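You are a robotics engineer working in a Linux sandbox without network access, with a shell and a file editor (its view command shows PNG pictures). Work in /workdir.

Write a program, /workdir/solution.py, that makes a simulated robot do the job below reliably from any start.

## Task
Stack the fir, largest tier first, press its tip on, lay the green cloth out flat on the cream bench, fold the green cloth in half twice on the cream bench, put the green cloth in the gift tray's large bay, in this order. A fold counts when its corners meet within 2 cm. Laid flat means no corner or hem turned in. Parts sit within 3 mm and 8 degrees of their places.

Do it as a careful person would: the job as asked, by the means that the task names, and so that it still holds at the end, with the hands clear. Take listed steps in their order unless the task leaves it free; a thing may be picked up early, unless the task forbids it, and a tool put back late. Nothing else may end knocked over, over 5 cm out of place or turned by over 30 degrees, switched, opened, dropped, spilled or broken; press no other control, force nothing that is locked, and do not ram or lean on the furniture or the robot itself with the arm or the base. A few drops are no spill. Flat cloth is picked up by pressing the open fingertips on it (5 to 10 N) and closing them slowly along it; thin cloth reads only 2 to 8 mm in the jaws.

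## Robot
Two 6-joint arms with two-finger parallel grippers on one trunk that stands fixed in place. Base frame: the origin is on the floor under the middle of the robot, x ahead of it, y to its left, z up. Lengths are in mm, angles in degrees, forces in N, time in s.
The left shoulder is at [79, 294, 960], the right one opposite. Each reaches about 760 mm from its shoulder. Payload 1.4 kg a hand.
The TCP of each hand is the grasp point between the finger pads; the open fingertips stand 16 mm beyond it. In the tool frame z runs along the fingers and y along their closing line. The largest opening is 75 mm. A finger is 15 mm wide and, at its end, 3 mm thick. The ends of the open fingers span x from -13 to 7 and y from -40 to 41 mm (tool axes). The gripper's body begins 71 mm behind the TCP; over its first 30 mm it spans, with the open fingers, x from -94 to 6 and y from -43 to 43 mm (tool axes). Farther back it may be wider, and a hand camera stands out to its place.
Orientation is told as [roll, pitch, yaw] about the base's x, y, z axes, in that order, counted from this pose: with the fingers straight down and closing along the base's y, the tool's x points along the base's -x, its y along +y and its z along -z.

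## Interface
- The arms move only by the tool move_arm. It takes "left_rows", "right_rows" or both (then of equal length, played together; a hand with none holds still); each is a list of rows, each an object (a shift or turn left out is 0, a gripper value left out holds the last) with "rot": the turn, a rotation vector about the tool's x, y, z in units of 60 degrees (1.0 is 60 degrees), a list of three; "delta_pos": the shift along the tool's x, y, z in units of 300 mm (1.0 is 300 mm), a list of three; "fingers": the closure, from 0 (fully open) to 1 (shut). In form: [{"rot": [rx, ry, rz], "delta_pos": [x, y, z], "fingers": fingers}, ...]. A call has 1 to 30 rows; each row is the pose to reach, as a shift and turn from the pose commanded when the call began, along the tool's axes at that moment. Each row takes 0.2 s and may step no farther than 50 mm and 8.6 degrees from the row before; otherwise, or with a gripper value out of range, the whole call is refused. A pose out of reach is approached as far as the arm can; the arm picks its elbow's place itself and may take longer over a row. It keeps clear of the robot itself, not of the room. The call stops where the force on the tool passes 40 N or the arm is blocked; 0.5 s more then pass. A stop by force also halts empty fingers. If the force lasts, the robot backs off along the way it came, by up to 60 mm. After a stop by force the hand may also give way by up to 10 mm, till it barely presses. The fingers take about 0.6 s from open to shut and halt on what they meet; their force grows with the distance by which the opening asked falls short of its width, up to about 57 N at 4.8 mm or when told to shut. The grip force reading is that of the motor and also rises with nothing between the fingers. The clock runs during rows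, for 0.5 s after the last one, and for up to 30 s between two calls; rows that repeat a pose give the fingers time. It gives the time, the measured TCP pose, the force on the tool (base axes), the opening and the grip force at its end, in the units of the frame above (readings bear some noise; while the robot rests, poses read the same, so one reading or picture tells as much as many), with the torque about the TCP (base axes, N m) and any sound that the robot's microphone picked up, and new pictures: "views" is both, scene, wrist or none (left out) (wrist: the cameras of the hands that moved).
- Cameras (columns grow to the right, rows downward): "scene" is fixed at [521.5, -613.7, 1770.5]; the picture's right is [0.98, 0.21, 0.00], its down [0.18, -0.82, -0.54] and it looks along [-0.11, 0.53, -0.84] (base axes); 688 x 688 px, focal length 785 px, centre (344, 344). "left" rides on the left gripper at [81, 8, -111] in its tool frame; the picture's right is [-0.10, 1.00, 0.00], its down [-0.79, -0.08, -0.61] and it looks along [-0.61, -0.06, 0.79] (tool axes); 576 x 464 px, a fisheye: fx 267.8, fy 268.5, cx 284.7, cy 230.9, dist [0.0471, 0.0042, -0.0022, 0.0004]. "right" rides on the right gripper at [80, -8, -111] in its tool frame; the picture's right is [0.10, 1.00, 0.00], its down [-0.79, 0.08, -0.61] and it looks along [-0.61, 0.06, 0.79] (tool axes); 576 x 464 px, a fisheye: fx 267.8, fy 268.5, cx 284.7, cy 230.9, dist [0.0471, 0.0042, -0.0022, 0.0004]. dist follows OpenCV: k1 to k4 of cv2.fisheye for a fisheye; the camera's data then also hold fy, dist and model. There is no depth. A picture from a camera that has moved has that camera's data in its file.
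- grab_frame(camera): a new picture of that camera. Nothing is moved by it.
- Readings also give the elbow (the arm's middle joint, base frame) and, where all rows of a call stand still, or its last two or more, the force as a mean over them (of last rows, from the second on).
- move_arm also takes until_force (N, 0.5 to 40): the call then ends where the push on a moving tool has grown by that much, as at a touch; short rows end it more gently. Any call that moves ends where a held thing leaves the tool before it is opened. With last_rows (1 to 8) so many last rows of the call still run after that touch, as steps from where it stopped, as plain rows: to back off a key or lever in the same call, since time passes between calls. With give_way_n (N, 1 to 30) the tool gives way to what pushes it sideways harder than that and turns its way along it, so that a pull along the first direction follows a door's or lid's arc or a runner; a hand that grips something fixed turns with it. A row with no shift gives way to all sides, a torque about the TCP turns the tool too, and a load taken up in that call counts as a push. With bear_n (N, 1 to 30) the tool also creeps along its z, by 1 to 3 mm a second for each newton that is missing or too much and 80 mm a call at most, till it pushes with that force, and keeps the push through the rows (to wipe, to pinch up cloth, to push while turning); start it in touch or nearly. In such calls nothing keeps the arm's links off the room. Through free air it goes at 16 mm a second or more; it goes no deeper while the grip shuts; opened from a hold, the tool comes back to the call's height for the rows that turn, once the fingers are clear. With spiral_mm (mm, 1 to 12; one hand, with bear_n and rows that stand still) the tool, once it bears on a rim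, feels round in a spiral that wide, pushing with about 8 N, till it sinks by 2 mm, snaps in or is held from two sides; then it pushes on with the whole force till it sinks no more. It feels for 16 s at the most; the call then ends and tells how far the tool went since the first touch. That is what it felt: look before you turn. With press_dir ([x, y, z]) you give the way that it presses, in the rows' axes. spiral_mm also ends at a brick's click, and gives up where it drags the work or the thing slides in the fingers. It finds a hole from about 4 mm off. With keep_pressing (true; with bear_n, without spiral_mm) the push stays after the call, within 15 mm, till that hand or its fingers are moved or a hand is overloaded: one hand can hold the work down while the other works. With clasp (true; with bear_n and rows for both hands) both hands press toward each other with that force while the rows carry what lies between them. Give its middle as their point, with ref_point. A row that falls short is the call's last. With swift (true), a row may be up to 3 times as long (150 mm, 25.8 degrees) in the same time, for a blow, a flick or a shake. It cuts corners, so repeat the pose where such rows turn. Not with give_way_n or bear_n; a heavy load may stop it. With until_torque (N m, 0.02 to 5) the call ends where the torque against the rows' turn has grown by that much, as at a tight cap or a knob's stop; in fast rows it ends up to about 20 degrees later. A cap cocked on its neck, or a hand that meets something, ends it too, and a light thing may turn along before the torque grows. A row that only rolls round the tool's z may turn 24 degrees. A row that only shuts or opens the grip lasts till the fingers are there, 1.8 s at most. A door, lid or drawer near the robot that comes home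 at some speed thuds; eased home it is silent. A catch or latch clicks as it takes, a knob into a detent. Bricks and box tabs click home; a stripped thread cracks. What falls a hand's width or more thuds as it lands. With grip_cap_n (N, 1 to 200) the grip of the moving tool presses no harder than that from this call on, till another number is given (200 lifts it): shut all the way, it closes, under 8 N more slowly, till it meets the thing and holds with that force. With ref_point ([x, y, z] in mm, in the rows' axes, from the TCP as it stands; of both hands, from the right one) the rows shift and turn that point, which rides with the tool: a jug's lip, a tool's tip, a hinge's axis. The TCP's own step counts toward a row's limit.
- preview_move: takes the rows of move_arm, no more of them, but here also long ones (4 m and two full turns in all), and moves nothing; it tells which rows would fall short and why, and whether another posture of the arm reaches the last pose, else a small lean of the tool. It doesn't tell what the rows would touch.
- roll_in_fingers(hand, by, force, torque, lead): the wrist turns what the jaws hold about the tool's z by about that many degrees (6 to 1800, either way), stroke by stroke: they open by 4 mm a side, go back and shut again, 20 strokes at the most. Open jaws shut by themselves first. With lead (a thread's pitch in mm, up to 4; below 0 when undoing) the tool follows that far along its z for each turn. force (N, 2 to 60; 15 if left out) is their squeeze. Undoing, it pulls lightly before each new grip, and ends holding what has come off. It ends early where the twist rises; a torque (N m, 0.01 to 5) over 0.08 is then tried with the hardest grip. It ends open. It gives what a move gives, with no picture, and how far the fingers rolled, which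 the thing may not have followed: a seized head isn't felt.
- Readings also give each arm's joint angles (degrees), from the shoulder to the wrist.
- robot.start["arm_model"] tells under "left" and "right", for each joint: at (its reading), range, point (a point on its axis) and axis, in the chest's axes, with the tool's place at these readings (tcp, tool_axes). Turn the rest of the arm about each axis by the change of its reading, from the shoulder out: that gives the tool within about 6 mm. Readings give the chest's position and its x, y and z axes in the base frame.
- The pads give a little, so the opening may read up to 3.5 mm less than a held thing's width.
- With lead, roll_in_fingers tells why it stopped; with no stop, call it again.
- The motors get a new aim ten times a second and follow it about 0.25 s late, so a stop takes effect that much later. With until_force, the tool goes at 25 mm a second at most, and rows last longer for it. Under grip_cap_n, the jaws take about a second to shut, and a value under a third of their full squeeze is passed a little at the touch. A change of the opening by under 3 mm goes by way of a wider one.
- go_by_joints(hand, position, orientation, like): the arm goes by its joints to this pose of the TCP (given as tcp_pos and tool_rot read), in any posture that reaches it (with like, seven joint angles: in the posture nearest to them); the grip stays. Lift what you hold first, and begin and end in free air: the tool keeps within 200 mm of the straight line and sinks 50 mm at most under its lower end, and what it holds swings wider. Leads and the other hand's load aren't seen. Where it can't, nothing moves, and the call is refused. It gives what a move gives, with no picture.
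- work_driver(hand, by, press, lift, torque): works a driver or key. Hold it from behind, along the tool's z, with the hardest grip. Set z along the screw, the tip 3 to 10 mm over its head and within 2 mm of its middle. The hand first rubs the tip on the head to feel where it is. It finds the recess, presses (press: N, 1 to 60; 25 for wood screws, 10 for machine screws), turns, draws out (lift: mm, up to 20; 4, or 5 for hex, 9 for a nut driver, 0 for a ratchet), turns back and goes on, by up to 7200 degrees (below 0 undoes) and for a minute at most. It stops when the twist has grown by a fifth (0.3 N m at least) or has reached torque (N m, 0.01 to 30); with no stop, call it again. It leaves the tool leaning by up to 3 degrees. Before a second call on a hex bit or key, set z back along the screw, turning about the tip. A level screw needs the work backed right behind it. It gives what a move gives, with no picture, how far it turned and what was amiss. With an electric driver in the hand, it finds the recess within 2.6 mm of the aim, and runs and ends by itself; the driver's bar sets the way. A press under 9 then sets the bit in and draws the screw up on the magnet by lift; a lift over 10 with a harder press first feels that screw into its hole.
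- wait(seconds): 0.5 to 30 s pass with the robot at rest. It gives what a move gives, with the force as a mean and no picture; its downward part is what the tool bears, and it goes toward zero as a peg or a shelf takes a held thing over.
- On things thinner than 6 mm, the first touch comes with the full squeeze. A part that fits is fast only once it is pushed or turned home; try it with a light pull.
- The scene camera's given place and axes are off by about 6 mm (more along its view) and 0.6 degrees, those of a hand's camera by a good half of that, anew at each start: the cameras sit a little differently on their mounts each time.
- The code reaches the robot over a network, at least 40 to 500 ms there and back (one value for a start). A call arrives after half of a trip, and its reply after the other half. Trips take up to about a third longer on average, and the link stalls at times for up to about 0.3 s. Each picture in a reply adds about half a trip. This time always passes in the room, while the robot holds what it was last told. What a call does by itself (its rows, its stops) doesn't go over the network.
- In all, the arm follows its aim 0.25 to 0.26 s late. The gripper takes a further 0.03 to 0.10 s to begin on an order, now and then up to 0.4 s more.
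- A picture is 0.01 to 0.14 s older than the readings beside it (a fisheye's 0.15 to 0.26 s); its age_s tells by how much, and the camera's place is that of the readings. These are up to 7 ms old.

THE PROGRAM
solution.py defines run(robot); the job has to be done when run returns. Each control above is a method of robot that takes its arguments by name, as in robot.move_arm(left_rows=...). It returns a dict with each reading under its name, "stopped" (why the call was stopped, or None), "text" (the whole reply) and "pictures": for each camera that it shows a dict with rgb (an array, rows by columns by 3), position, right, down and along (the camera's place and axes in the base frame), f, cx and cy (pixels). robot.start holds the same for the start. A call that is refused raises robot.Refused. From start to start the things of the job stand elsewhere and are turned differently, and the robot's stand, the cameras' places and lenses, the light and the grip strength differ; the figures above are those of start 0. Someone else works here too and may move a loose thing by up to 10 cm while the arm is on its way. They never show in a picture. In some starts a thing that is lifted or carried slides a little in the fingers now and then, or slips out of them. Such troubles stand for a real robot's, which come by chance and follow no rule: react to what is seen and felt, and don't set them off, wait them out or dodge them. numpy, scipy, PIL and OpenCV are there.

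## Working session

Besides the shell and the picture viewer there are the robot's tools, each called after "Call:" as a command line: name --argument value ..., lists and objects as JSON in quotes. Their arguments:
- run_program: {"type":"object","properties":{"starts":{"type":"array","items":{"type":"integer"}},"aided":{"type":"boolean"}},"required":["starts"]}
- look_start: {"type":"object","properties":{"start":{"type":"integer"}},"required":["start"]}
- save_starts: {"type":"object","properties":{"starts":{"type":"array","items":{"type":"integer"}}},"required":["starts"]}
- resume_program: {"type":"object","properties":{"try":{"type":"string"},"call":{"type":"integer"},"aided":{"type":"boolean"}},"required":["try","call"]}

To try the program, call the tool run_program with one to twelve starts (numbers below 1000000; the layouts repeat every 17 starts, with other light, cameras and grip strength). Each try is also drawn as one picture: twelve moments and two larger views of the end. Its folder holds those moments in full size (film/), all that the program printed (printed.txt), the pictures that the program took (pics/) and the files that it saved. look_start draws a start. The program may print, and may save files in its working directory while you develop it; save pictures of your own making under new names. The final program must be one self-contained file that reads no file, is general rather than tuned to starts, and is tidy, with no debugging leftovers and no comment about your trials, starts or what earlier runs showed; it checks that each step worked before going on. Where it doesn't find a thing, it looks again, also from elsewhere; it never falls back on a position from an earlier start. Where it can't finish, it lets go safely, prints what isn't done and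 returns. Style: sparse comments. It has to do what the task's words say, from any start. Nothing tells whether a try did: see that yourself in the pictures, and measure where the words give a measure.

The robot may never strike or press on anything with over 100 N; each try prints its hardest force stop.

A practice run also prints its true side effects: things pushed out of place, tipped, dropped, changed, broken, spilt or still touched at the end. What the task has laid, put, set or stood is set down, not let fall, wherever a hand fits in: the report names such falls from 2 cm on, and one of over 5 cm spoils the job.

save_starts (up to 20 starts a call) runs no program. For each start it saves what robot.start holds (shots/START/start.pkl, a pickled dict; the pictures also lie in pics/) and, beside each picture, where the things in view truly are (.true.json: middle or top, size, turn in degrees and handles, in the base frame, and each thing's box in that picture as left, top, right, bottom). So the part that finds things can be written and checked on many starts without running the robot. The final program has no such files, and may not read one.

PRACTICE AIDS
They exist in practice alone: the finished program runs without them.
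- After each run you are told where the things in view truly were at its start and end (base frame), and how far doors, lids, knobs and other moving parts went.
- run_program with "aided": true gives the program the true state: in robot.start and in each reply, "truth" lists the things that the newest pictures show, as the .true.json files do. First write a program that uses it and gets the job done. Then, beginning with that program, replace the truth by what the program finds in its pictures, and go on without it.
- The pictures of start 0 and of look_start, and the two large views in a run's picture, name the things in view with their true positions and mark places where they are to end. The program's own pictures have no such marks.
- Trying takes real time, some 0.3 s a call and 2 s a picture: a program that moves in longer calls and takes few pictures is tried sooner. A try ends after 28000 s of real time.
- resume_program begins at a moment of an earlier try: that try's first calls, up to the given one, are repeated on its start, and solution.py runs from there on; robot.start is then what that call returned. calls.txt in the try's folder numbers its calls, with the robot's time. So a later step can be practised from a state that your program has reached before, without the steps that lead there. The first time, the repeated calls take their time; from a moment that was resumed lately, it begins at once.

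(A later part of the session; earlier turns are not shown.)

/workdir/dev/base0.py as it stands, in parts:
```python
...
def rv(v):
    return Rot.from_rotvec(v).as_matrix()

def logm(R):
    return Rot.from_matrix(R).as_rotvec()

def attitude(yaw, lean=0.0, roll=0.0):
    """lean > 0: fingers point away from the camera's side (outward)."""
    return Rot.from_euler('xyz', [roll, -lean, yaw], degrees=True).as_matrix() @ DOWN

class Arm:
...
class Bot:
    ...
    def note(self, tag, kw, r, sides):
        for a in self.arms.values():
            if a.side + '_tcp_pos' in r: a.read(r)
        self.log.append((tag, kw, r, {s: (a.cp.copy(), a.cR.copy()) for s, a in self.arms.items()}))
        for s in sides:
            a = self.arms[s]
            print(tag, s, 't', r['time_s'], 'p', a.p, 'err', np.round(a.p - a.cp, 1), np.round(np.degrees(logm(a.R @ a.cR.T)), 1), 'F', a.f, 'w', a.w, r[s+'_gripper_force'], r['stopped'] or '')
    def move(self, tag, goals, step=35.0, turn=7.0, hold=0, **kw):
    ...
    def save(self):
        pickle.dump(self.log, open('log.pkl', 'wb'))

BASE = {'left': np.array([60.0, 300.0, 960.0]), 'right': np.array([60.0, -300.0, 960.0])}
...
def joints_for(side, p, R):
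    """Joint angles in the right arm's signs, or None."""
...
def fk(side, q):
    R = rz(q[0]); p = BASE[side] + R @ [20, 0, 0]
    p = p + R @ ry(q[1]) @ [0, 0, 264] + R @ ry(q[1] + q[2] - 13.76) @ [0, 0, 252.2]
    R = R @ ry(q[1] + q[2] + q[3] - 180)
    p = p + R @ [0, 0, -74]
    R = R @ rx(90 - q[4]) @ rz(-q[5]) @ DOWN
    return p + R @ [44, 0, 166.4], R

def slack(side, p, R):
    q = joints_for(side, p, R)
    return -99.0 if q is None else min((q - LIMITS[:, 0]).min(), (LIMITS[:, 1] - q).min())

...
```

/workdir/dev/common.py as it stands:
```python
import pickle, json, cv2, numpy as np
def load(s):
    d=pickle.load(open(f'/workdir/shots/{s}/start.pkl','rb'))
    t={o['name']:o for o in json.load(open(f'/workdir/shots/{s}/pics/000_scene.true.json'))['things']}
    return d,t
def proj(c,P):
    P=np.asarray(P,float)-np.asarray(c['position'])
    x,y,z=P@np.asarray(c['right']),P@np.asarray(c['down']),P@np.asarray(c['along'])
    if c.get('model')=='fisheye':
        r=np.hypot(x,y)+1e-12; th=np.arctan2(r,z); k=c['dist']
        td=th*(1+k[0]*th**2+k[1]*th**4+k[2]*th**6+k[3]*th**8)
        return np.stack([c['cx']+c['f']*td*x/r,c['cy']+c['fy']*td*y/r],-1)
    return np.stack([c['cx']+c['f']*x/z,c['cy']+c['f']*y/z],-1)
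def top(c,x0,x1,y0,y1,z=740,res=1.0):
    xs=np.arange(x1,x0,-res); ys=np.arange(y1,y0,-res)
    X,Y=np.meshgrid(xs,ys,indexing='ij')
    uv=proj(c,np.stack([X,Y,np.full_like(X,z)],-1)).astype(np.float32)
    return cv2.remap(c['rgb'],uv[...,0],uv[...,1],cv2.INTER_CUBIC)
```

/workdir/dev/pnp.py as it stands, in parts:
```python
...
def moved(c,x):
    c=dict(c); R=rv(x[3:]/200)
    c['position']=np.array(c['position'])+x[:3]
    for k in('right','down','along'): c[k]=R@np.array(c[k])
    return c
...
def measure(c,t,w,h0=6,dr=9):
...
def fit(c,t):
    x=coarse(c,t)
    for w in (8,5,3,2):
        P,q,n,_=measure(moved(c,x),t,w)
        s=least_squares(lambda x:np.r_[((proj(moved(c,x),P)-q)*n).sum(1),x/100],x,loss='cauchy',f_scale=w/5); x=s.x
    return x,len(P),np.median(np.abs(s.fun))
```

```bash
cd /workdir/dev; cat >> pnp.py <<'EOF'
def sagterms(q):
    s=lambda a:np.sin(np.radians(a)); c=lambda a:np.cos(np.radians(a))
    ph=q[1]+q[2]+q[3]
    t5=0.8*c(q[4])*c(ph)*9.81*0.07; t4=(1.2*0.074+0.8*0.07*s(q[4]))*9.81*s(ph)
    t3=t4+2.0*0.252*9.81*s(q[1]+q[2]-13.76); t2=t3+3.2*0.264*9.81*s(q[1])
    return np.array([0,t2,t3,t4,t5,0])
def modelcam(c,side,q,th):
    p0,R0=fk(side,q)
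    p,R=fk(side,q+th[:6]+sagterms(q)*np.r_[0,th[6:10],0])
    B=rv(np.radians([th[16],th[17],0])); p=BASE[side]+B@(p-BASE[side])+th[18:21]; R=B@R
    c=dict(c); M=R@rv(np.radians(th[13:16]))@R0.T
    c['position']=p+R@(R0.T@(c['position']-p0)+th[10:13])
    for k in('right','down','along'): c[k]=M@np.array(c[k])
    return c
SIG=np.r_[[3]*6,[.3]*4,[3]*3,[.4]*3,.001,.001,.01,.01,.01]
def globalfit(pics,t,side,SIG=SIG,th=None):
    if th is None:
        th=np.zeros(21); xs=[fit(c,t) for c,q in pics]
        def res(th):
            o=[th/SIG]
            for (c,q),(x,n,e) in zip(pics,xs):
                if n<70: continue
                a,b=modelcam(c,side,q,th),moved(c,x)
                o+=[(a['position']-b['position'])/3,(a['right']-b['right'])*100,(a['along']-b['along'])*100]
            return np.concatenate(o)
        th=least_squares(res,th,loss='soft_l1',x_scale=SIG).x
    for w in (5,3):
        obs=[measure(modelcam(c,side,q,th),t,w) for c,q in pics]
        def res(th): return np.concatenate([((proj(modelcam(c,side,q,th),P)-u)*n).sum(1) for (c,q),(P,u,n,_) in zip(pics,obs)]+[th/SIG])
        s=least_squares(res,th,loss='soft_l1',f_scale=0.5,x_scale=SIG,max_nfev=15); th=s.x
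    print(side,'med',np.median(np.abs(s.fun)),'off',th[:6],'sag',th[6:10],'cam',th[10:16],'base',th[16:])
    return th
EOF
cat > an2.py <<'EOF'
from pnp import *
import sys
L=pickle.load(open(f'../runs/{sys.argv[1]}/log.pkl','rb')); d,t=load(int(sys.argv[1].split('start')[1])%17)
for side in ('right','left'):
    idx=[i for i,l in enumerate(L) if side in l[2]['pictures'] and l[2][side+'_wrist_force'][2]<15]
    pics=[(L[i][2]['pictures'][side],joints_for(side,Arm(side,L[i][2]).p,Arm(side,L[i][2]).R)) for i in idx]
    th=globalfit(pics,t,side)
    S=SIG.copy(); S[16:]=[1,1,5,5,5]; th2=globalfit(pics,t,side,S,th)
    pickle.dump(th,open(f'th_{sys.argv[1]}_{side}.pkl','wb'))
    for i,(c,q) in zip(idx,pics):
        c=modelcam(c,side,q,th); x=np.zeros(6)
        for w in (4,2):
            P,u,n,_=measure(moved(c,x),t,w)
            s=least_squares(lambda x:np.r_[((proj(moved(c,x),P)-u)*n).sum(1),x/20],x,loss='cauchy',f_scale=w/5); x=s.x
        a=Arm(side,L[i][2]); D=rv(x[3:]/200); tip=a.p+a.R@[0,0,16]
        if len(P)>50: print(i,np.int32(q),np.round(D@(tip-c['position'])+c['position']+x[:3]-tip,1),np.round(a.R.T@np.degrees(x[3:]/200),1),len(P))
EOF
time python3 an2.py 003_start0
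```

```text
right med 0.7218516826413031 off [-0.98 -0.23  1.5   0.76 -0.79  5.42] sag [ 0.03 -0.31  1.48  1.43] cam [-1.65 -1.54  4.07 -0.28 -0.3   0.02] base [-0. -0.  0. -0. -0.]
right med 0.4803849211062826 off [-0.25  0.26  0.45  1.41 -1.53  6.04] sag [ 0.05 -0.06  0.85  0.16] cam [-2.   -1.2  -2.45 -0.09 -0.35  0.05] base [ 0.04 -1.38  6.86 -4.91 -8.93]
0 [-28   4  92  82  90 -28] [-0.4  1.4  1. ] [-1.1 -0.3  0.6] 64
2 [17 24 75 80 89  0] [ 2.6  0.8 -0.6] [-0.3 -0.1  0.1] 143
3 [ 36  34  75  78 105 -58] [ 1.   0.6 -0.1] [-0.1  0.1  0. ] 102
4 [ 40  48  68  72 105 -58] [ 1.  -0.3  1. ] [-0.1  0.1 -0. ] 97
6 [ 40  48  67  72 105 -58] [ 0.8 -0.1  0.4] [-0.1  0.2 -0.2] 94
7 [ 42  34  92  53 107 -89] [-0.  -1.5  0.3] [-0.  -0.   0.1] 81
8 [ 40  60  53  66 108 -89] [-1.5  1.2  1.7] [ 0.  -0.  -0.2] 52
9 [27 56 56 42 90  0] [-0.2  0.3  1.4] [-0.4  0.1 -0.5] 60
10 [24 52 65 22 90  0] [-0.5  0.4  0.3] [-0.8  0.1 -0.4] 74
11 [23 48 55 76 90 44] [ 1.9 -0.7  3.3] [ 0.1  0.8 -0.3] 82
12 [ 1 36 88 57 72 79] [ 3.9 -2.8  2.8] [0.3 0.5 0. ] 99
13 [14 42 58 79 89  0] [2.7 0.3 1.9] [-0.6  0.6  0.1] 105
14 [17 24 74 80 89  0] [ 3.3 -0.  -0.6] [-0.3  0.2  0.2] 143
15 [23 29 86 81 89  0] [8.4 1.3 4.2] [0.  0.8 0. ] 153
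16 [ 36  20  99  72 102 -43] [ 2.6 -0.9 -1.8] [-0.   0.1  0.1] 94
17 [ 42   1 122  56 107 -89] [ 0.  -1.2 -2.7] [-0.   0.   0.2] 100
18 [ 47   4 118  56 107 -89] [-1.  -1.1 -1.9] [ 0.3  0.2 -0.1] 113
19 [ 42   1 121  56 108 -90] [-0.2 -1.  -2. ] [0.4 0.1 0. ] 102
20 [ 37   0 124  56 108 -89] [ 0.9  0.1 -1.9] [ 0.3 -0.1 -0. ] 95
21 [ 42   1 121  56 107 -89] [-0.1 -0.9 -1.8] [0.4 0.1 0. ] 100
22 [ 38   7 115  56 108 -90] [ 1.   0.5 -0.9] [ 0.2 -0.1 -0.1] 86
23 [ 42   1 121  56 107 -89] [-0.1 -1.1 -1.8] [ 0.3  0.1 -0. ] 102
24 [ 47  -5 128  56 108 -90] [-0.6 -0.7 -1.1] [0.1 0.2 0. ] 112
25 [ 42   1 122  56 108 -90] [-1.3 -1.1 -2.4] [ 0.5  0.1 -0.2] 98
26 [ 42  -1 115  65 108 -90] [-0.2 -1.2 -2.6] [0.2 0.  0. ] 101
27 [ 42   1 122  56 107 -89] [-0.6 -0.2 -2.1] [ 0.4  0.1 -0.1] 99
28 [38 57 32 80 90  0] [-1.2 -0.7  0.6] [ 0.2  0.1 -0.1] 126
29 [38 64 46 68 89  0] [-0.1 -3.3  3. ] [0.2 0.8 0.1] 71
30 [38 65 47 66 89  0] [ 0.3 -2.9  3.8] [ 0.2  0.7 -0. ] 69
31 [38 65 47 66 89  0] [ 0.3 -3.1  3.5] [0.2 0.7 0. ] 69
46 [38 66 46 67 90  0] [ 0.4 -2.8  3. ] [ 0.3  0.8 -0. ] 71
47 [30 28 75 66 90  0] [-0.2 -0.2 -0.9] [ 0.1 -0.  -0. ] 140
left med 0.8406370432571415 off [-0.82 -1.09 -0.04 -3.07 -1.55  0.03] sag [ 0.    0.42 -0.57  0.18] cam [ 3.77 -1.7   1.8  -0.84 -0.6   0.03] base [-0. -0.  0. -0. -0.]
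left med 0.49109183822780433 off [-0.28 -0.01  1.87 -3.35 -1.99  0.5 ] sag [ 0.05 -0.01  0.42  0.6 ] cam [-0.4   0.62  2.33 -0.39  0.03 -0.02] base [-0.21 -1.37 -7.01 -6.46  1.3 ]
0 [-17  15  89  74  89 -17] [ 2.2 -4.3  0.6] [-0.5 -0.4  0.5] 119
49 [-17  23  75  80  90   0] [ 1.2 -5.3 -0.4] [-0.6  0.6 -0. ] 121
50 [-38  42  52  84  89   0] [-0.7 -3.1 -4.4] [-0.7  0.1 -0.1] 97
51 [-38  42  68  68  89   0] [ 1.1 -3.3 -1.5] [-0.8  0.5 -0.4] 90
52 [-49  45  68  74  74  58] [ 2.5 -0.1 -2.6] [ 0.  -1.  -0.2] 59
53 [-32  36  78  64  89 -59] [-1.7  0.6 -1.8] [ 0.  -0.4  0.6] 83
54 [-37  44  70  45  89   0] [0.8 3.5 0.5] [ 0.5 -0.5  0.2] 64
55 [-38  43  79  17  90   0] [1.4 3.6 2. ] [0.4 0.5 0. ] 80
56 [-53  46  79  54  72  89] [-1.4 -0.6 -1.3] [-0.2  0.3 -0.5] 68
57 [-30  43  79  57  89   0] [ 0.4 -0.5 -0.2] [ 0.2 -0.2  0.5] 72
59 [ 0 38 71 70 89  0] [-2.   0.8  0.8] [ 0.3  0.7 -0.2] 91
61 [-5 32 81 66 90 60] [-16.3 -18.9  -6.1] [-1.7  0.4 -0.3] 64
62 [-17  24  75  80  90   0] [ 1.5 -4.3 -0.3] [-0.6  0.6 -0.2] 121
real	0m25.063s
user	0m26.650s
sys	0m2.530s
```

```bash
cd /workdir
sed -i "s/^            print(tag, s, 't'/            say(tag, s, 't'/" dev/base0.py
cat >> dev/base0.py <<'EOF'

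np.set_printoptions(precision=1, suppress=True, linewidth=200)
def say(*a):
    print(*a, file=open('say.txt', 'a'))
def unit(v):
    v = np.array(v, float); return v / np.linalg.norm(v)
def cloth(r):
    for o in r.get('truth', []):
        if o['name'] == 'green cloth':
            say('   CLOTH', o['own_corners'], o['top_z'], o['lies_open'], {k: v for k, v in o.items() if k not in ('name','centre','corners','own_corners','top_z','lies_open','box')}); return np.array(o['own_corners'])
class Exp(Bot):
    def tip(self, s, p, A, g=None, **kw):
        p = np.array(p, float) - A @ [-3, 0, 16]
        if slack(s, p, A) < 0: say('NO REACH', s, p)
        r = self.move('%d' % len(self.log), {s: (p, A, g)}, **kw)
        for k in r:
            if 'reach' in k: say(k, r[k])
        if r['pictures']: cloth(r)
        return r
    def path(self, paths, **kw):
        rows = {}
        for s, pts in paths.items():
            a = self.arms[s]; rows[s + '_rows'] = []
            for p, A, g in pts:
                p = np.array(p, float) - A @ [-3, 0, 16]
                if slack(s, p, A) < 0: say('NO REACH', s, p)
                rows[s + '_rows'].append(dict(rot=(np.degrees(logm(a.cR.T @ A)) / 60).tolist(), delta_pos=(a.cR.T @ (p - a.cp) / 300).tolist(), **({} if g is None else {'fingers': float(g)})))
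            a.cp, a.cR = p, A
        r = self.robot.move_arm(**rows, **kw)
        self.note('%d' % len(self.log), kw, r, paths)
        if r['pictures']: cloth(r)
        return r
    def pinch(self, s, xy, A, gap=30, depth=5, n=8):
        g = 1 - gap / 75; a = self.arms[s]
        self.tip(s, [*xy, 790], A, g)
        self.tip(s, [*xy, 760], A, g, step=15, views='wrist')
        z = 742
        self.tip(s, [*xy, z], A, g, step=6, hold=1)
        for _ in range(5):
            e = a.p[2] - a.cp[2]
            if abs(e - depth) < 1.2: break
            z -= depth - e
            self.tip(s, [*xy, z], A, g, hold=1)
        self.path({s: [([*xy, z], A, k) for k in np.r_[np.linspace(g, 1, n + 1)[1:], 1, 1]]}, views='wrist')
        return z + depth
EOF
cat dev/base0.py > solution.py; cat >> solution.py <<'EOF'

def run(robot):
    b = Exp(robot)
    try:
        A, B, C, D = cloth(robot.start)[:, :2]
        s = 'left'
        e1, e2 = unit(A - B), unit(np.array([454, 157]) - B)
        p = B + 22 * e1 + 22 * e2
        R = attitude(0, 15)
        z = b.pinch(s, p, R)
        b.tip(s, [*(p + [-8, -5]), z + 40], R, step=10, views='both')
        u = unit(np.array([454, 157]) - C); v = np.array([u[1], -u[0]])
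        q = C + u * 338 + v * 22
        pts = [([*(p + (q - p) * (1 - np.cos(t)) / 2), z + 15 + 100 * np.sin(t)], attitude(0, 15 - 15 * t / np.pi), None) for t in np.linspace(0.4, np.pi, 16)]
        b.path({s: pts[:7]}, views='both')
        b.path({s: pts[7:]}, views='both')
        b.tip(s, pts[-1][0], pts[-1][1], 0.4, hold=3, views='both')
        b.tip(s, [*q, 850], pts[-1][1], 0.4, step=20)
        r = b.tip(s, [330, 440, 980], attitude(20, 10), views='both')
        A, B, C, D = cloth(r)[:, :2]
        u = unit(B - C); v = np.array([u[1], -u[0]])
        q = C + v * 290
        p = D + unit(q - D) * 30
        R = attitude(20, 20)
        z = b.pinch(s, p, R, gap=24)
        b.tip(s, [*p, z + 30], R, step=10, views='both')
        q = q - unit(q - D) * 25
        pts = [([*(p + (q - p) * (1 - np.cos(t)) / 2), z + 15 + 40 * np.sin(t)], attitude(20, 20 + 15 * t / np.pi), None) for t in np.linspace(0.4, np.pi, 10)]
        b.path({s: pts}, views='both')
        b.tip(s, pts[-1][0], pts[-1][1], 0.4, hold=3, views='both')
        b.tip(s, [*(q - [30, 0]), 850], pts[-1][1], 0.4, step=20)
        r = b.tip(s, [330, 440, 980], attitude(20, 10), views='both')
    finally:
        b.save()
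EOF
cat > dev/sheet.py <<'EOF'
import sys,glob,cv2,numpy as np,os
# sheet.py run cols size name1 name2 ...  (names like 005_scene[:x0,y0,x1,y1]; 'scene' = all of that camera)
run=glob.glob(f'/workdir/runs/{sys.argv[1]}*')[0]; cols=int(sys.argv[2]); W=int(sys.argv[3]); ims=[]
for a in sys.argv[4:]:
    n,_,crop=a.partition(':')
    for f in sorted(glob.glob(f'{run}/pics/*{n}*.png')):
        im=cv2.imread(f)
        if crop: x0,y0,x1,y1=map(int,crop.split(',')); im=im[y0:y1,x0:x1]
        H=int(W*0.8); k=min(W/im.shape[1],H/im.shape[0]); im=cv2.resize(im,None,fx=k,fy=k,interpolation=cv2.INTER_AREA if k<1 else cv2.INTER_CUBIC)
        o=np.zeros((H,W,3),np.uint8); im=im[:H,:W]; o[:im.shape[0],:im.shape[1]]=im
        cv2.putText(o,os.path.basename(f)[:-4],(4,14),0,0.5,(0,255,255),1); ims.append(o)
while len(ims)%cols: ims.append(0*ims[0])
cv2.imwrite('/workdir/dev/a.jpg',np.vstack([np.hstack(ims[i:i+cols]) for i in range(0,len(ims),cols)]))
EOF
```

```text
(no output)
```

Call:
run_program --starts '[0]' --aided true

```text
start 0: the program ran to its end; ended at 53 s after 23 calls; force stops 0; side effects: none; picture: runs/004_start0/film.png
truly, at the start (base frame, mm): largest fir tier middle [271.0, 13.0, 748.0], turned 148.0 degrees; large fir tier middle [526.0, -23.0, 748.0], turned -95.0 degrees; middle fir tier middle [359.0, 57.0, 748.0], turned -61.0 degrees; small fir tier middle [607.0, -57.0, 748.0], turned -74.0 degrees; smallest fir tier middle [395.0, -84.0, 748.0], turned -167.0 degrees; fir tip middle [454.0, -74.0, 755.0], turned 111.0 degrees; green cloth middle [484.0, 314.0, 742.0], its own corners [[339.0, 469.0, 741.0], [555.0, 278.0, 742.0], [652.0, 175.0, 741.0], [537.0, 334.0, 741.0]], 65% lying open; cream bench top [507.0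, 55.0, 740.0], turned -90.0 degrees; gift tray's large bay top [482.0, -240.0, 745.0], turned -90.0 degrees; fir tree foot middle [317.0, -190.0, 809.0], turned -90.0 degrees; gift tray middle [432.0, -240.0, 755.0], turned -90.0 degrees
truly, at the end (base frame, mm): largest fir tier middle [271.0, 13.0, 748.0], turned 148.0 degrees; large fir tier middle [526.0, -23.0, 748.0], turned -95.0 degrees; middle fir tier middle [359.0, 57.0, 748.0], turned -61.0 degrees; small fir tier middle [607.0, -57.0, 748.0], turned -74.0 degrees; smallest fir tier middle [395.0, -84.0, 748.0], turned -167.0 degrees; fir tip middle [454.0, -74.0, 755.0], turned 111.0 degrees; green cloth middle [488.0, 317.0, 742.0], its own corners [[342.0, 471.0, 741.0], [561.0, 283.0, 742.0], [655.0, 179.0, 741.0], [545.0, 334.0, 741.0]], 65% lying open; cream bench top [507.0, 55.0, 740.0], turned -90.0 degrees; gift tray's large bay top [482.0, -240.0, 745.0], turned -90.0 degrees; fir tree foot middle [317.0, -190.0, 809.0], turned -90.0 degrees; gift tray middle [432.0, -240.0, 755.0], turned -90.0 degrees
```

```bash
cd /workdir; cut -c1-170 runs/004*/say.txt; python3 dev/sheet.py 004 4 400 scene:220,90,600,394
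```

```text
   CLOTH [[339.0, 469.0, 741.0], [555.0, 278.0, 742.0], [652.0, 175.0, 741.0], [537.0, 334.0, 741.0]] 758.0 0.65 {}
1 left t 2.2 p [516.3 274.4 804.5] err [-1.1 -1.3 -0.2] [-0.  -0.1 -0.1] F [1.4 0.4 0.2] w 29.7 0.0 
2 left t 3.2 p [515.6 274.9 775.1] err [-1.8 -0.8  0.4] [ 0.   0.  -0.1] F [0.  0.1 1.1] w 29.7 0.1 
   CLOTH [[339.0, 469.0, 741.0], [555.0, 278.0, 742.0], [652.0, 175.0, 741.0], [537.0, 334.0, 741.0]] 758.0 0.65 {}
3 left t 4.6 p [516.1 275.5 757.6] err [-1.3 -0.2  0.9] [0. 0. 0.] F [-2.   0.5 -0.1] w 29.7 0.0 
4 left t 5.6 p [515.9 275.1 755.8] err [-1.5 -0.6  3.2] [0. 0. 0.] F [-0.9  0.1  5.7] w 29.7 0.1 
5 left t 6.6 p [516.1 275.3 755.5] err [-1.3 -0.4  4.7] [0.  0.1 0. ] F [-2.7 -0.3  7.4] w 29.7 0.0 
6 left t 14.6 p [518.2 272.7 754.9] err [ 0.8 -3.   4.1] [-0.7 -0.4 -0.2] F [-1.9 -1.1  6.4] w 0.0 44.0 
   CLOTH [[338.0, 470.0, 741.0], [558.0, 288.0, 742.0], [650.0, 181.0, 741.0], [538.0, 339.0, 741.0]] 758.0 0.64 {}
7 left t 16.2 p [508.9 270.  794.5] err [-0.5 -0.7 -1.3] [-0.  -0.1 -0.3] F [ 3.4  0.5 -0.6] w 0.0 43.6 
   CLOTH [[338.0, 470.0, 741.0], [558.0, 287.0, 742.0], [652.0, 181.0, 741.0], [538.0, 339.0, 741.0]] 758.0 0.65 {}
8 left t 18.3 p [422.2 224.6 870.4] err [ 0.6 -0.4 -0.9] [-0.1 -0.3 -0.1] F [ 2.5 -0.6  0.8] w 0.0 44.4 
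   CLOTH [[338.0, 470.0, 741.0], [558.0, 287.0, 742.0], [652.0, 181.0, 741.0], [538.0, 339.0, 741.0]] 758.0 0.65 {}
9 left t 20.8 p [310.  167.8 773.7] err [-0.4  1.5  1.6] [-0.  -0.3 -0.2] F [0.2 1.4 1.8] w 0.0 44.1 
   CLOTH [[338.0, 470.0, 741.0], [558.0, 287.0, 742.0], [652.0, 181.0, 741.0], [538.0, 339.0, 741.0]] 758.0 0.65 {}
10 left t 22.7 p [310.  167.6 773. ] err [-0.4  1.3  0.9] [ 0.   0.  -0.1] F [-1.2  0.7  0.2] w 45.3 0.0 
   CLOTH [[338.0, 470.0, 741.0], [558.0, 287.0, 742.0], [652.0, 181.0, 741.0], [538.0, 339.0, 741.0]] 758.0 0.65 {}
11 left t 24.5 p [310.3 165.5 866.3] err [-0.1 -0.8  0.3] [ 0.1  0.1 -0.2] F [ 1.4 -0.2 -1.1] w 45.3 0.1 
12 left t 26.9 p [324.2 438.5 996. ] err [-0.4  0.5  0.8] [0.3 0.1 0.2] F [-1.9 -1.3 -1.5] w 45.3 0.0 
   CLOTH [[338.0, 470.0, 741.0], [558.0, 287.0, 742.0], [652.0, 181.0, 741.0], [538.0, 339.0, 741.0]] 758.0 0.65 {}
   CLOTH [[338.0, 470.0, 741.0], [558.0, 287.0, 742.0], [652.0, 181.0, 741.0], [538.0, 339.0, 741.0]] 758.0 0.65 {}
13 left t 29.6 p [558.7 336.6 804.6] err [-1.3 -2.7  0.6] [-0.1  0.1 -0.3] F [-4.   0.1  0.1] w 24.2 0.0 
14 left t 30.6 p [559.1 338.6 774.9] err [-0.9 -0.7  0.9] [-0.1 -0.2 -0.2] F [0.3 0.1 1.2] w 24.2 0.1 
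   CLOTH [[338.0, 470.0, 741.0], [558.0, 287.0, 742.0], [652.0, 181.0, 741.0], [538.0, 339.0, 741.0]] 758.0 0.65 {}
15 left t 32.0 p [559.2 337.9 756.5] err [-0.8 -1.4  0.5] [-0.1 -0.2 -0.3] F [0.1 0.5 1.3] w 24.2 0.1 
16 left t 33.0 p [559.5 338.1 754.5] err [-0.5 -1.2  3. ] [-0.1 -0.2 -0.2] F [-2.7  0.2  5.1] w 24.2 0.1 
17 left t 34.0 p [559.8 337.9 754. ] err [-0.2 -1.4  4.5] [-0.1 -0.2 -0.3] F [-2.9  0.4  7.6] w 24.2 0.0 
18 left t 42.6 p [564.1 340.5 754.1] err [4.1 1.2 4.6] [ 0.4 -1.1  0. ] F [ 0.  -1.   6.9] w 0.0 44.0 
   CLOTH [[342.0, 471.0, 741.0], [561.0, 283.0, 742.0], [655.0, 179.0, 741.0], [547.0, 334.0, 741.0]] 758.0 0.65 {}
19 left t 44.1 p [558.3 339.5 783.3] err [-1.7  0.2 -1.2] [ 0.1 -0.1 -0.1] F [ 0.5  0.6 -0.7] w 0.0 44.0 
   CLOTH [[342.0, 471.0, 741.0], [561.0, 283.0, 742.0], [655.0, 179.0, 741.0], [545.0, 334.0, 741.0]] 758.0 0.65 {}
NO REACH left [661.7 349.5 807.2]
NO REACH left [703.1 353.7 808.2]
NO REACH left [743.8 357.9 805.5]
NO REACH left [780.2 361.6 799.4]
NO REACH left [808.9 364.5 790.3]
NO REACH left [827.1 366.3 779.2]
NO REACH left [833.2 366.8 766.9]
20 left t 45.7 p [646.3 349.2 799.7] err [-186.9  -17.6   32.8] [-3.3  9.8  0.1] F [ 1.2 -0.4 -2. ] w 0.0 44.1 
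   CLOTH [[342.0, 471.0, 741.0], [561.0, 283.0, 742.0], [655.0, 179.0, 741.0], [545.0, 334.0, 741.0]] 758.0 0.65 {}
NO REACH left [833.2 366.8 766.9]
21 left t 47.6 p [653.6 350.  808.4] err [-179.6  -16.8   41.5] [-3.2  7.8  0.1] F [-1.3  0.3  0.5] w 44.9 0.1 
   CLOTH [[342.0, 471.0, 741.0], [561.0, 283.0, 742.0], [655.0, 179.0, 741.0], [545.0, 334.0, 741.0]] 758.0 0.65 {}
NO REACH left [803.2 366.8 861.4]
22 left t 48.9 p [643.3 352.3 853.2] err [-159.9  -14.5   -8.2] [-3.1  8.  -0. ] F [ 0.3  0.  -1.3] w 44.9 0.0 
left hand out of reach, approached as far as the arm can row 3 (row 3: the arm can't take that pose from this posture; short by 10.0 mm and 0.0 degrees)
23 left t 52.5 p [ 212.1  427.7 1040. ] err [-112.5  -10.3   44.8] [-2.3  6.7  0.3] F [ 0.   0.1 -1. ] w 44.9 0.1 
left hand out of reach, approached as far as the arm can row 15 (row 15: joint 4 at its end (1 is at the shoulder); short by 26.0 mm and 1.0 degrees)
   CLOTH [[342.0, 471.0, 741.0], [561.0, 283.0, 742.0], [655.0, 179.0, 741.0], [545.0, 334.0, 741.0]] 758.0 0.65 {}
```

View /workdir/dev/a.jpg

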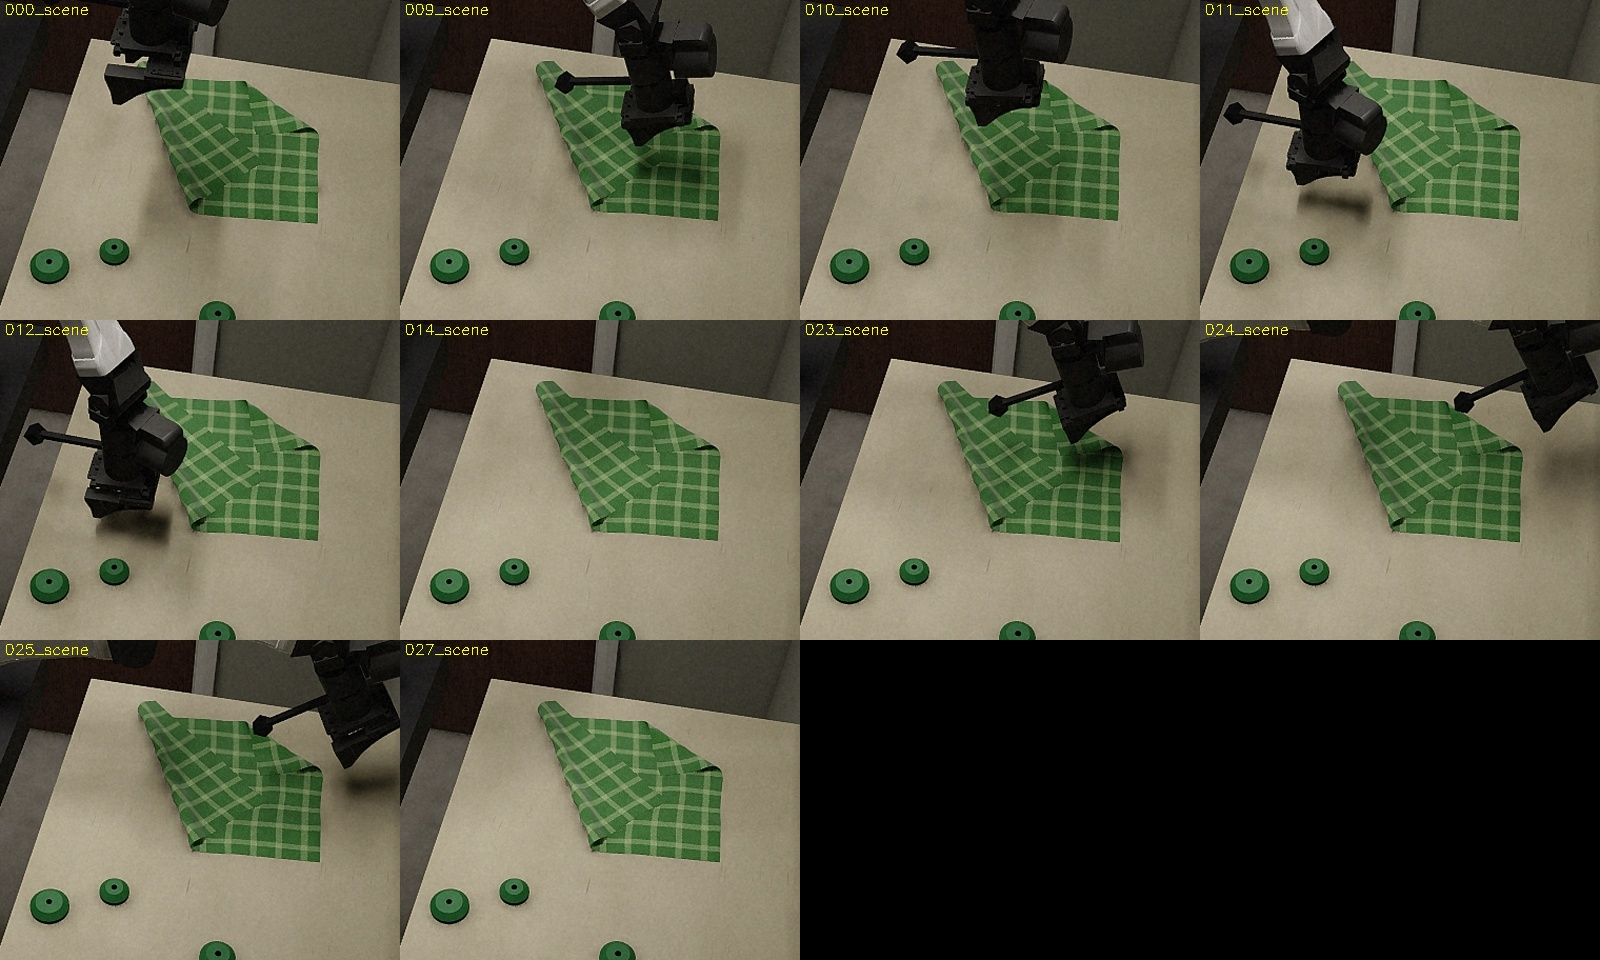

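```bash
cd /workdir; cat dev/base0.py > solution.py; cat >> solution.py <<'EOF'

def run(robot):
    b = Exp(robot)
    s = 'left'; a = b.arms[s]
    fix = rv(np.radians([2.1, 2.0, -0.7]))
    try:
        for xy, gap, mode in [((575,215),50,'pos'), ((575,215),50,'bear'), ((575,215),30,'pos'), ((510,265),50,'pos'), ((510,265),50,'bear'), ((510,265),75,'bear')]:
            R = attitude(-5, 20 if xy[0] > 550 else 5) @ fix
            g = 1 - gap / 75
            say('=====', xy, gap, mode)
            b.tip(s, [*xy, 775], R, g)
            b.tip(s, [*xy, 745], R, g, step=8, hold=1)
            if mode == 'pos':
                z = 738
                for _ in range(4):
                    b.tip(s, [*xy, z], R, g, hold=1)
                    e = a.p[2] - a.cp[2]
                    if abs(e - 5) < 1.2: break
                    z -= 5 - e
                b.path({s: [([*xy, z - 0.02 * i], R, k) for i, k in enumerate(np.r_[np.linspace(g, 1, 13)[1:], 1, 1])]}, views='wrist')
            else:
                b.path({s: [([*xy, 745], R, g)] * 8}, bear_n=7)
                b.path({s: [([*xy, 745], R, k) for k in np.r_[[g] * 6, np.linspace(g, 1, 13)[1:], 1, 1]]}, bear_n=7, views='wrist')
            b.tip(s, [*xy, 775], R, step=10, views='wrist')
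            a.cp = a.p.copy()
            b.tip(s, [*xy, 755], R, step=10)
            b.tip(s, [*xy, 755], R, 0.2, hold=2)
            b.tip(s, [*xy, 790], R, 0.2, views='wrist')
    finally:
        b.save()
EOF
```

```text
(no output)
```

Call:
run_program --starts '[0]' --aided true

```text
start 0: the program ran to its end; ended at 108 s after 50 calls; force stops 0; side effects: none; picture: runs/005_start0/film.png
truly, at the start (base frame, mm): largest fir tier middle [271.0, 13.0, 748.0], turned 148.0 degrees; large fir tier middle [526.0, -23.0, 748.0], turned -95.0 degrees; middle fir tier middle [359.0, 57.0, 748.0], turned -61.0 degrees; small fir tier middle [607.0, -57.0, 748.0], turned -74.0 degrees; smallest fir tier middle [395.0, -84.0, 748.0], turned -167.0 degrees; fir tip middle [454.0, -74.0, 755.0], turned 111.0 degrees; green cloth middle [484.0, 314.0, 742.0], its own corners [[339.0, 469.0, 741.0], [555.0, 278.0, 742.0], [652.0, 175.0, 741.0], [537.0, 334.0, 741.0]], 65% lying open; cream bench top [507.0, 55.0, 740.0], turned -90.0 degrees; gift tray's large bay top [482.0, -240.0, 745.0], turned -90.0 degrees; fir tree foot middle [317.0, -190.0, 809.0], turned -90.0 degrees; gift tray middle [432.0, -240.0, 755.0], turned -90.0 degrees
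truly, at the end (base frame, mm): largest fir tier middle [271.0, 13.0, 748.0], turned 148.0 degrees; large fir tier middle [526.0, -23.0, 748.0], turned -95.0 degrees; middle fir tier middle [359.0, 57.0, 748.0], turned -61.0 degrees; small fir tier middle [607.0, -57.0, 748.0], turned -74.0 degrees; smallest fir tier middle [395.0, -84.0, 748.0], turned -167.0 degrees; fir tip middle [454.0, -74.0, 755.0], turned 111.0 degrees; green cloth middle [498.0, 285.0, 750.0], its own corners [[377.0, 430.0, 741.0], [552.0, 285.0, 753.0], [558.0, 152.0, 741.0], [543.0, 280.0, 746.0]], 44% lying open; cream bench top [507.0, 55.0, 740.0], turned -90.0 degrees; gift tray's large bay top [482.0, -240.0, 745.0], turned -90.0 degrees; fir tree foot middle [317.0, -190.0, 809.0], turned -90.0 degrees; gift tray middle [432.0, -240.0, 755.0], turned -90.0 degrees
```

```bash
cd /workdir; sed -E 's/\.0([],])/\1/g; s/ +/ /g; s/\] \[[^]]*\] F/] F/' runs/005*/say.txt | cut -c1-130 | grep -v "w 60"; python3 dev/sheet.py 005 6 300 left:135,80,435,320
```

```text
===== (575, 215) 50 pos
1 left t 2.4 p [565.6 215.4 788.1] err [-1.7 -0.8 -1.2] F [-5.1 1.5 0.2] w 49.9 0.0 
2 left t 4.0 p [566.7 215.9 759.9] err [-0.6 -0.3 0.6] F [-2.2 0.2 1.1] w 49.9 0.1 
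3 left t 5.0 p [567.2 215.8 755.2] err [-0.1 -0.4 2.9] F [-1.6 0.7 3.2] w 49.9 0.0 
4 left t 6.0 p [567. 215.9 754.6] err [-0.3 -0.3 4.4] F [-3.6 0.6 7.3] w 49.9 0.1 
5 left t 12.9 p [573.1 213.9 754.5] err [ 5.8 -2.3 4.6] F [-2.6 -0.8 4.3] w 1.8 57.1 
 CLOTH [[348, 463, 741], [563, 269, 742], [626, 162, 741], [542, 326, 741]] 760.0 0.62 {}
6 left t 14.4 p [566. 216.3 787.8] err [-1.3 0.1 -1.5] F [-3.1 0.1 0. ] w 1.8 57.1 
 CLOTH [[348, 463, 741], [559, 272, 764], [624, 166, 769], [539, 327, 743]] 790.0 0.6 {}
7 left t 15.5 p [567.5 215.5 772.9] err [ 0.2 -0.7 3.6] F [ 3. 0.1 -0.5] w 1.8 56.9 
 CLOTH [[348, 463, 741], [560, 269, 752], [621, 155, 741], [540, 327, 743]] 761.0 0.62 {}
===== (575, 215) 50 bear
10 left t 19.2 p [567.5 216. 792.1] err [ 0.2 -0.2 2.8] F [-2.4 0.6 0.4] w 50.4 0.1 
11 left t 20.8 p [567.6 215.7 761.9] err [ 0.3 -0.5 2.6] F [-0.3 0. -0.2] w 50.4 0.0 
12 left t 23.0 p [571.9 215.3 754.3] err [ 4.6 -0.9 -5. ] F [-3.1 0.3 8.2] w 50.4 0.0 
13 left t 28.4 p [578.7 212.5 754. ] err [11.4 -3.7 -5.3] F [-0.1 0. 9.8] w 2.0 33.5 
 CLOTH [[360, 458, 741], [566, 257, 741], [634, 171, 741], [545, 312, 741]] 769.0 0.57 {}
14 left t 29.6 p [572.3 214. 775.6] err [ 5. -2.2 -13.7] F [ 0. 1.1 -1.3] w 2.0 34.3 
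 CLOTH [[360, 458, 741], [563, 260, 758], [630, 177, 750], [544, 313, 742]] 788.0 0.57 {}
15 left t 30.5 p [565.9 215.4 769.5] err [-1.4 -0.8 0.2] F [ 3.4 -0.8 -1.1] w 2.0 33.9 
 CLOTH [[360, 458, 741], [563, 257, 754], [607, 142, 741], [544, 313, 742]] 771.0 0.59 {}
===== (575, 215) 30 pos
18 left t 33.7 p [567.3 216.7 792.7] err [0. 0.5 3.4] F [-3.2 -0.3 1.3] w 29.9 0.1 
19 left t 35.2 p [567.4 217.3 762.1] err [0.1 1.1 2.8] F [ 0. -0.4 2.3] w 29.9 0.1 
20 left t 36.3 p [568.4 217.6 756.4] err [1.1 1.4 4.1] F [ 0.1 -0.4 2.4] w 29.9 0.1 
21 left t 50.3 p [570.2 214.7 756.3] err [ 2.9 -1.5 4.3] F [ 1. -0.7 4.8] w 0.0 40.7 
 CLOTH [[360, 458, 741], [561, 263, 757], [593, 163, 741], [545, 313, 742]] 762.0 0.57 {}
22 left t 51.7 p [567.1 215.6 788.5] err [-0.2 -0.6 -0.8] F [ 0.5 0. -1.6] w 0.0 40.5 
 CLOTH [[360, 458, 741], [562, 261, 757], [595, 154, 741], [544, 313, 742]] 762.0 0.58 {}
23 left t 52.8 p [566.6 216.2 773.6] err [-0.7 -0. 4.3] F [ 3.5 -0.6 -0.5] w 0.0 41.0 
24 left t 54.4 p [567. 217. 771.8] err [-0.3 0.8 2.5] F [-0.5 0.7 -0.3] w 59.6 0.0 
25 left t 55.1 p [567.9 216.8 804.8] err [0.6 0.6 0.5] F [-2.1 0.3 -0.6] w 59.6 0.1 
 CLOTH [[360, 458, 741], [562, 261, 757], [595, 154, 741], [544, 313, 742]] 762.0 0.58 {}
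===== (510, 265) 50 pos
26 left t 56.4 p [509. 268.1 791.5] err [2.8 2.2 0.7] F [-5.6 0.2 0.9] w 49.5 0.0 
27 left t 58.0 p [506.7 267.6 764.2] err [0.5 1.7 3.4] F [-0.7 -0.4 0.5] w 49.5 0.0 
28 left t 59.0 p [506.1 267.7 757. ] err [-0.1 1.8 3.2] F [0.7 0.6 3.3] w 49.7 0.9 
29 left t 60.0 p [506.2 267.9 756.8] err [-0. 2. 4.8] F [1.2 0.2 6.2] w 49.7 0.0 
30 left t 66.0 p [506. 267.2 756.7] err [-0.2 1.3 5. ] F [1.3 0.3 5.5] w 1.3 56.7 
 CLOTH [[387, 460, 741], [562, 266, 760], [602, 147, 741], [545, 314, 742]] 767.0 0.57 {}
31 left t 67.4 p [506.2 267.5 791.2] err [-0. 1.6 0.4] F [-0.2 0.2 -1. ] w 1.3 56.7 
 CLOTH [[387, 460, 741], [530, 303, 777], [602, 147, 741], [545, 314, 742]] 785.0 0.57 {}
32 left t 68.6 p [505.7 266.7 772.5] err [-0.5 0.8 1.7] F [-3.3 -0.1 1.2] w 1.3 57.2 
 CLOTH [[387, 460, 741], [557, 288, 749], [602, 147, 741], [545, 314, 742]] 768.0 0.57 {}
===== (510, 265) 50 bear
35 left t 72.3 p [507.3 266.2 792.5] err [1.1 0.3 1.7] F [-0.8 -0.6 0.8] w 50.2 0.1 
36 left t 73.9 p [507.1 266.4 763.7] err [0.9 0.5 2.9] F [-0.2 0.3 0.4] w 50.2 0.1 
37 left t 76.1 p [506.4 266.5 756.4] err [ 0.2 0.6 -4.4] F [-1.3 0.5 8.8] w 50.2 0.0 
38 left t 86.7 p [507. 264.7 756.7] err [ 0.8 -1.2 -4.1] F [0.1 0.5 7.9] w 2.6 28.1 
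 CLOTH [[385, 448, 741], [554, 270, 758], [593, 148, 741], [543, 302, 741]] 778.0 0.5 {}
39 left t 88.0 p [507.1 265.1 778.7] err [ 0.9 -0.8 -12.1] F [ 0.2 0.5 -0.1] w 2.6 27.5 
 CLOTH [[383, 443, 741], [552, 278, 772], [586, 149, 741], [542, 300, 745]] 793.0 0.5 {}
40 left t 88.8 p [506.6 265.9 773.7] err [0.4 0. 2.9] F [ 0.7 -0.1 0.5] w 2.6 27.4 
 CLOTH [[383, 444, 741], [555, 283, 762], [585, 149, 741], [544, 301, 741]] 784.0 0.51 {}
===== (510, 265) 75 bear
43 left t 92.2 p [506. 266.9 794. ] err [-0.2 1. 3.2] F [0.3 0.5 0.4] w 75.0 0.1 
44 left t 93.8 p [505.7 266.6 763.2] err [-0.5 0.7 2.4] F [ 0.1 -0.3 1.8] w 75.0 0.0 
45 left t 95.9 p [505. 265.7 756.2] err [-1.2 -0.2 -4.6] F [-0.7 0.7 8.9] w 74.8 0.0 
46 left t 103.3 p [504.7 265. 756.4] err [-1.5 -0.9 -4.4] F [ 2.3 -0.2 7.7] w 2.9 53.1 
 CLOTH [[376, 433, 741], [549, 271, 748], [561, 146, 741], [541, 281, 742]] 785.0 0.44 {}
47 left t 104.6 p [505.6 265.5 778.7] err [ -0.6 -0.4 -12.1] F [-0.8 0.8 -0.8] w 2.9 53.9 
 CLOTH [[376, 430, 741], [549, 274, 770], [556, 154, 741], [540, 284, 764]] 805.0 0.42 {}
48 left t 105.4 p [506.6 266.4 774.3] err [0.4 0.5 3.5] F [0.4 0.4 0.8] w 2.9 54.1 
49 left t 107.0 p [507.8 266.7 773.4] err [1.6 0.8 2.6] F [-2.5 -0.5 -0.3] w 59.8 0.0 
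50 left t 107.8 p [505.6 266.4 806.1] err [-0.6 0.5 0.3] F [ 1.2 -0.7 -0.9] w 59.8 0.1 
 CLOTH [[377, 430, 741], [552, 285, 753], [558, 152, 741], [543, 280, 746]] 790.0 0.44 {}
```

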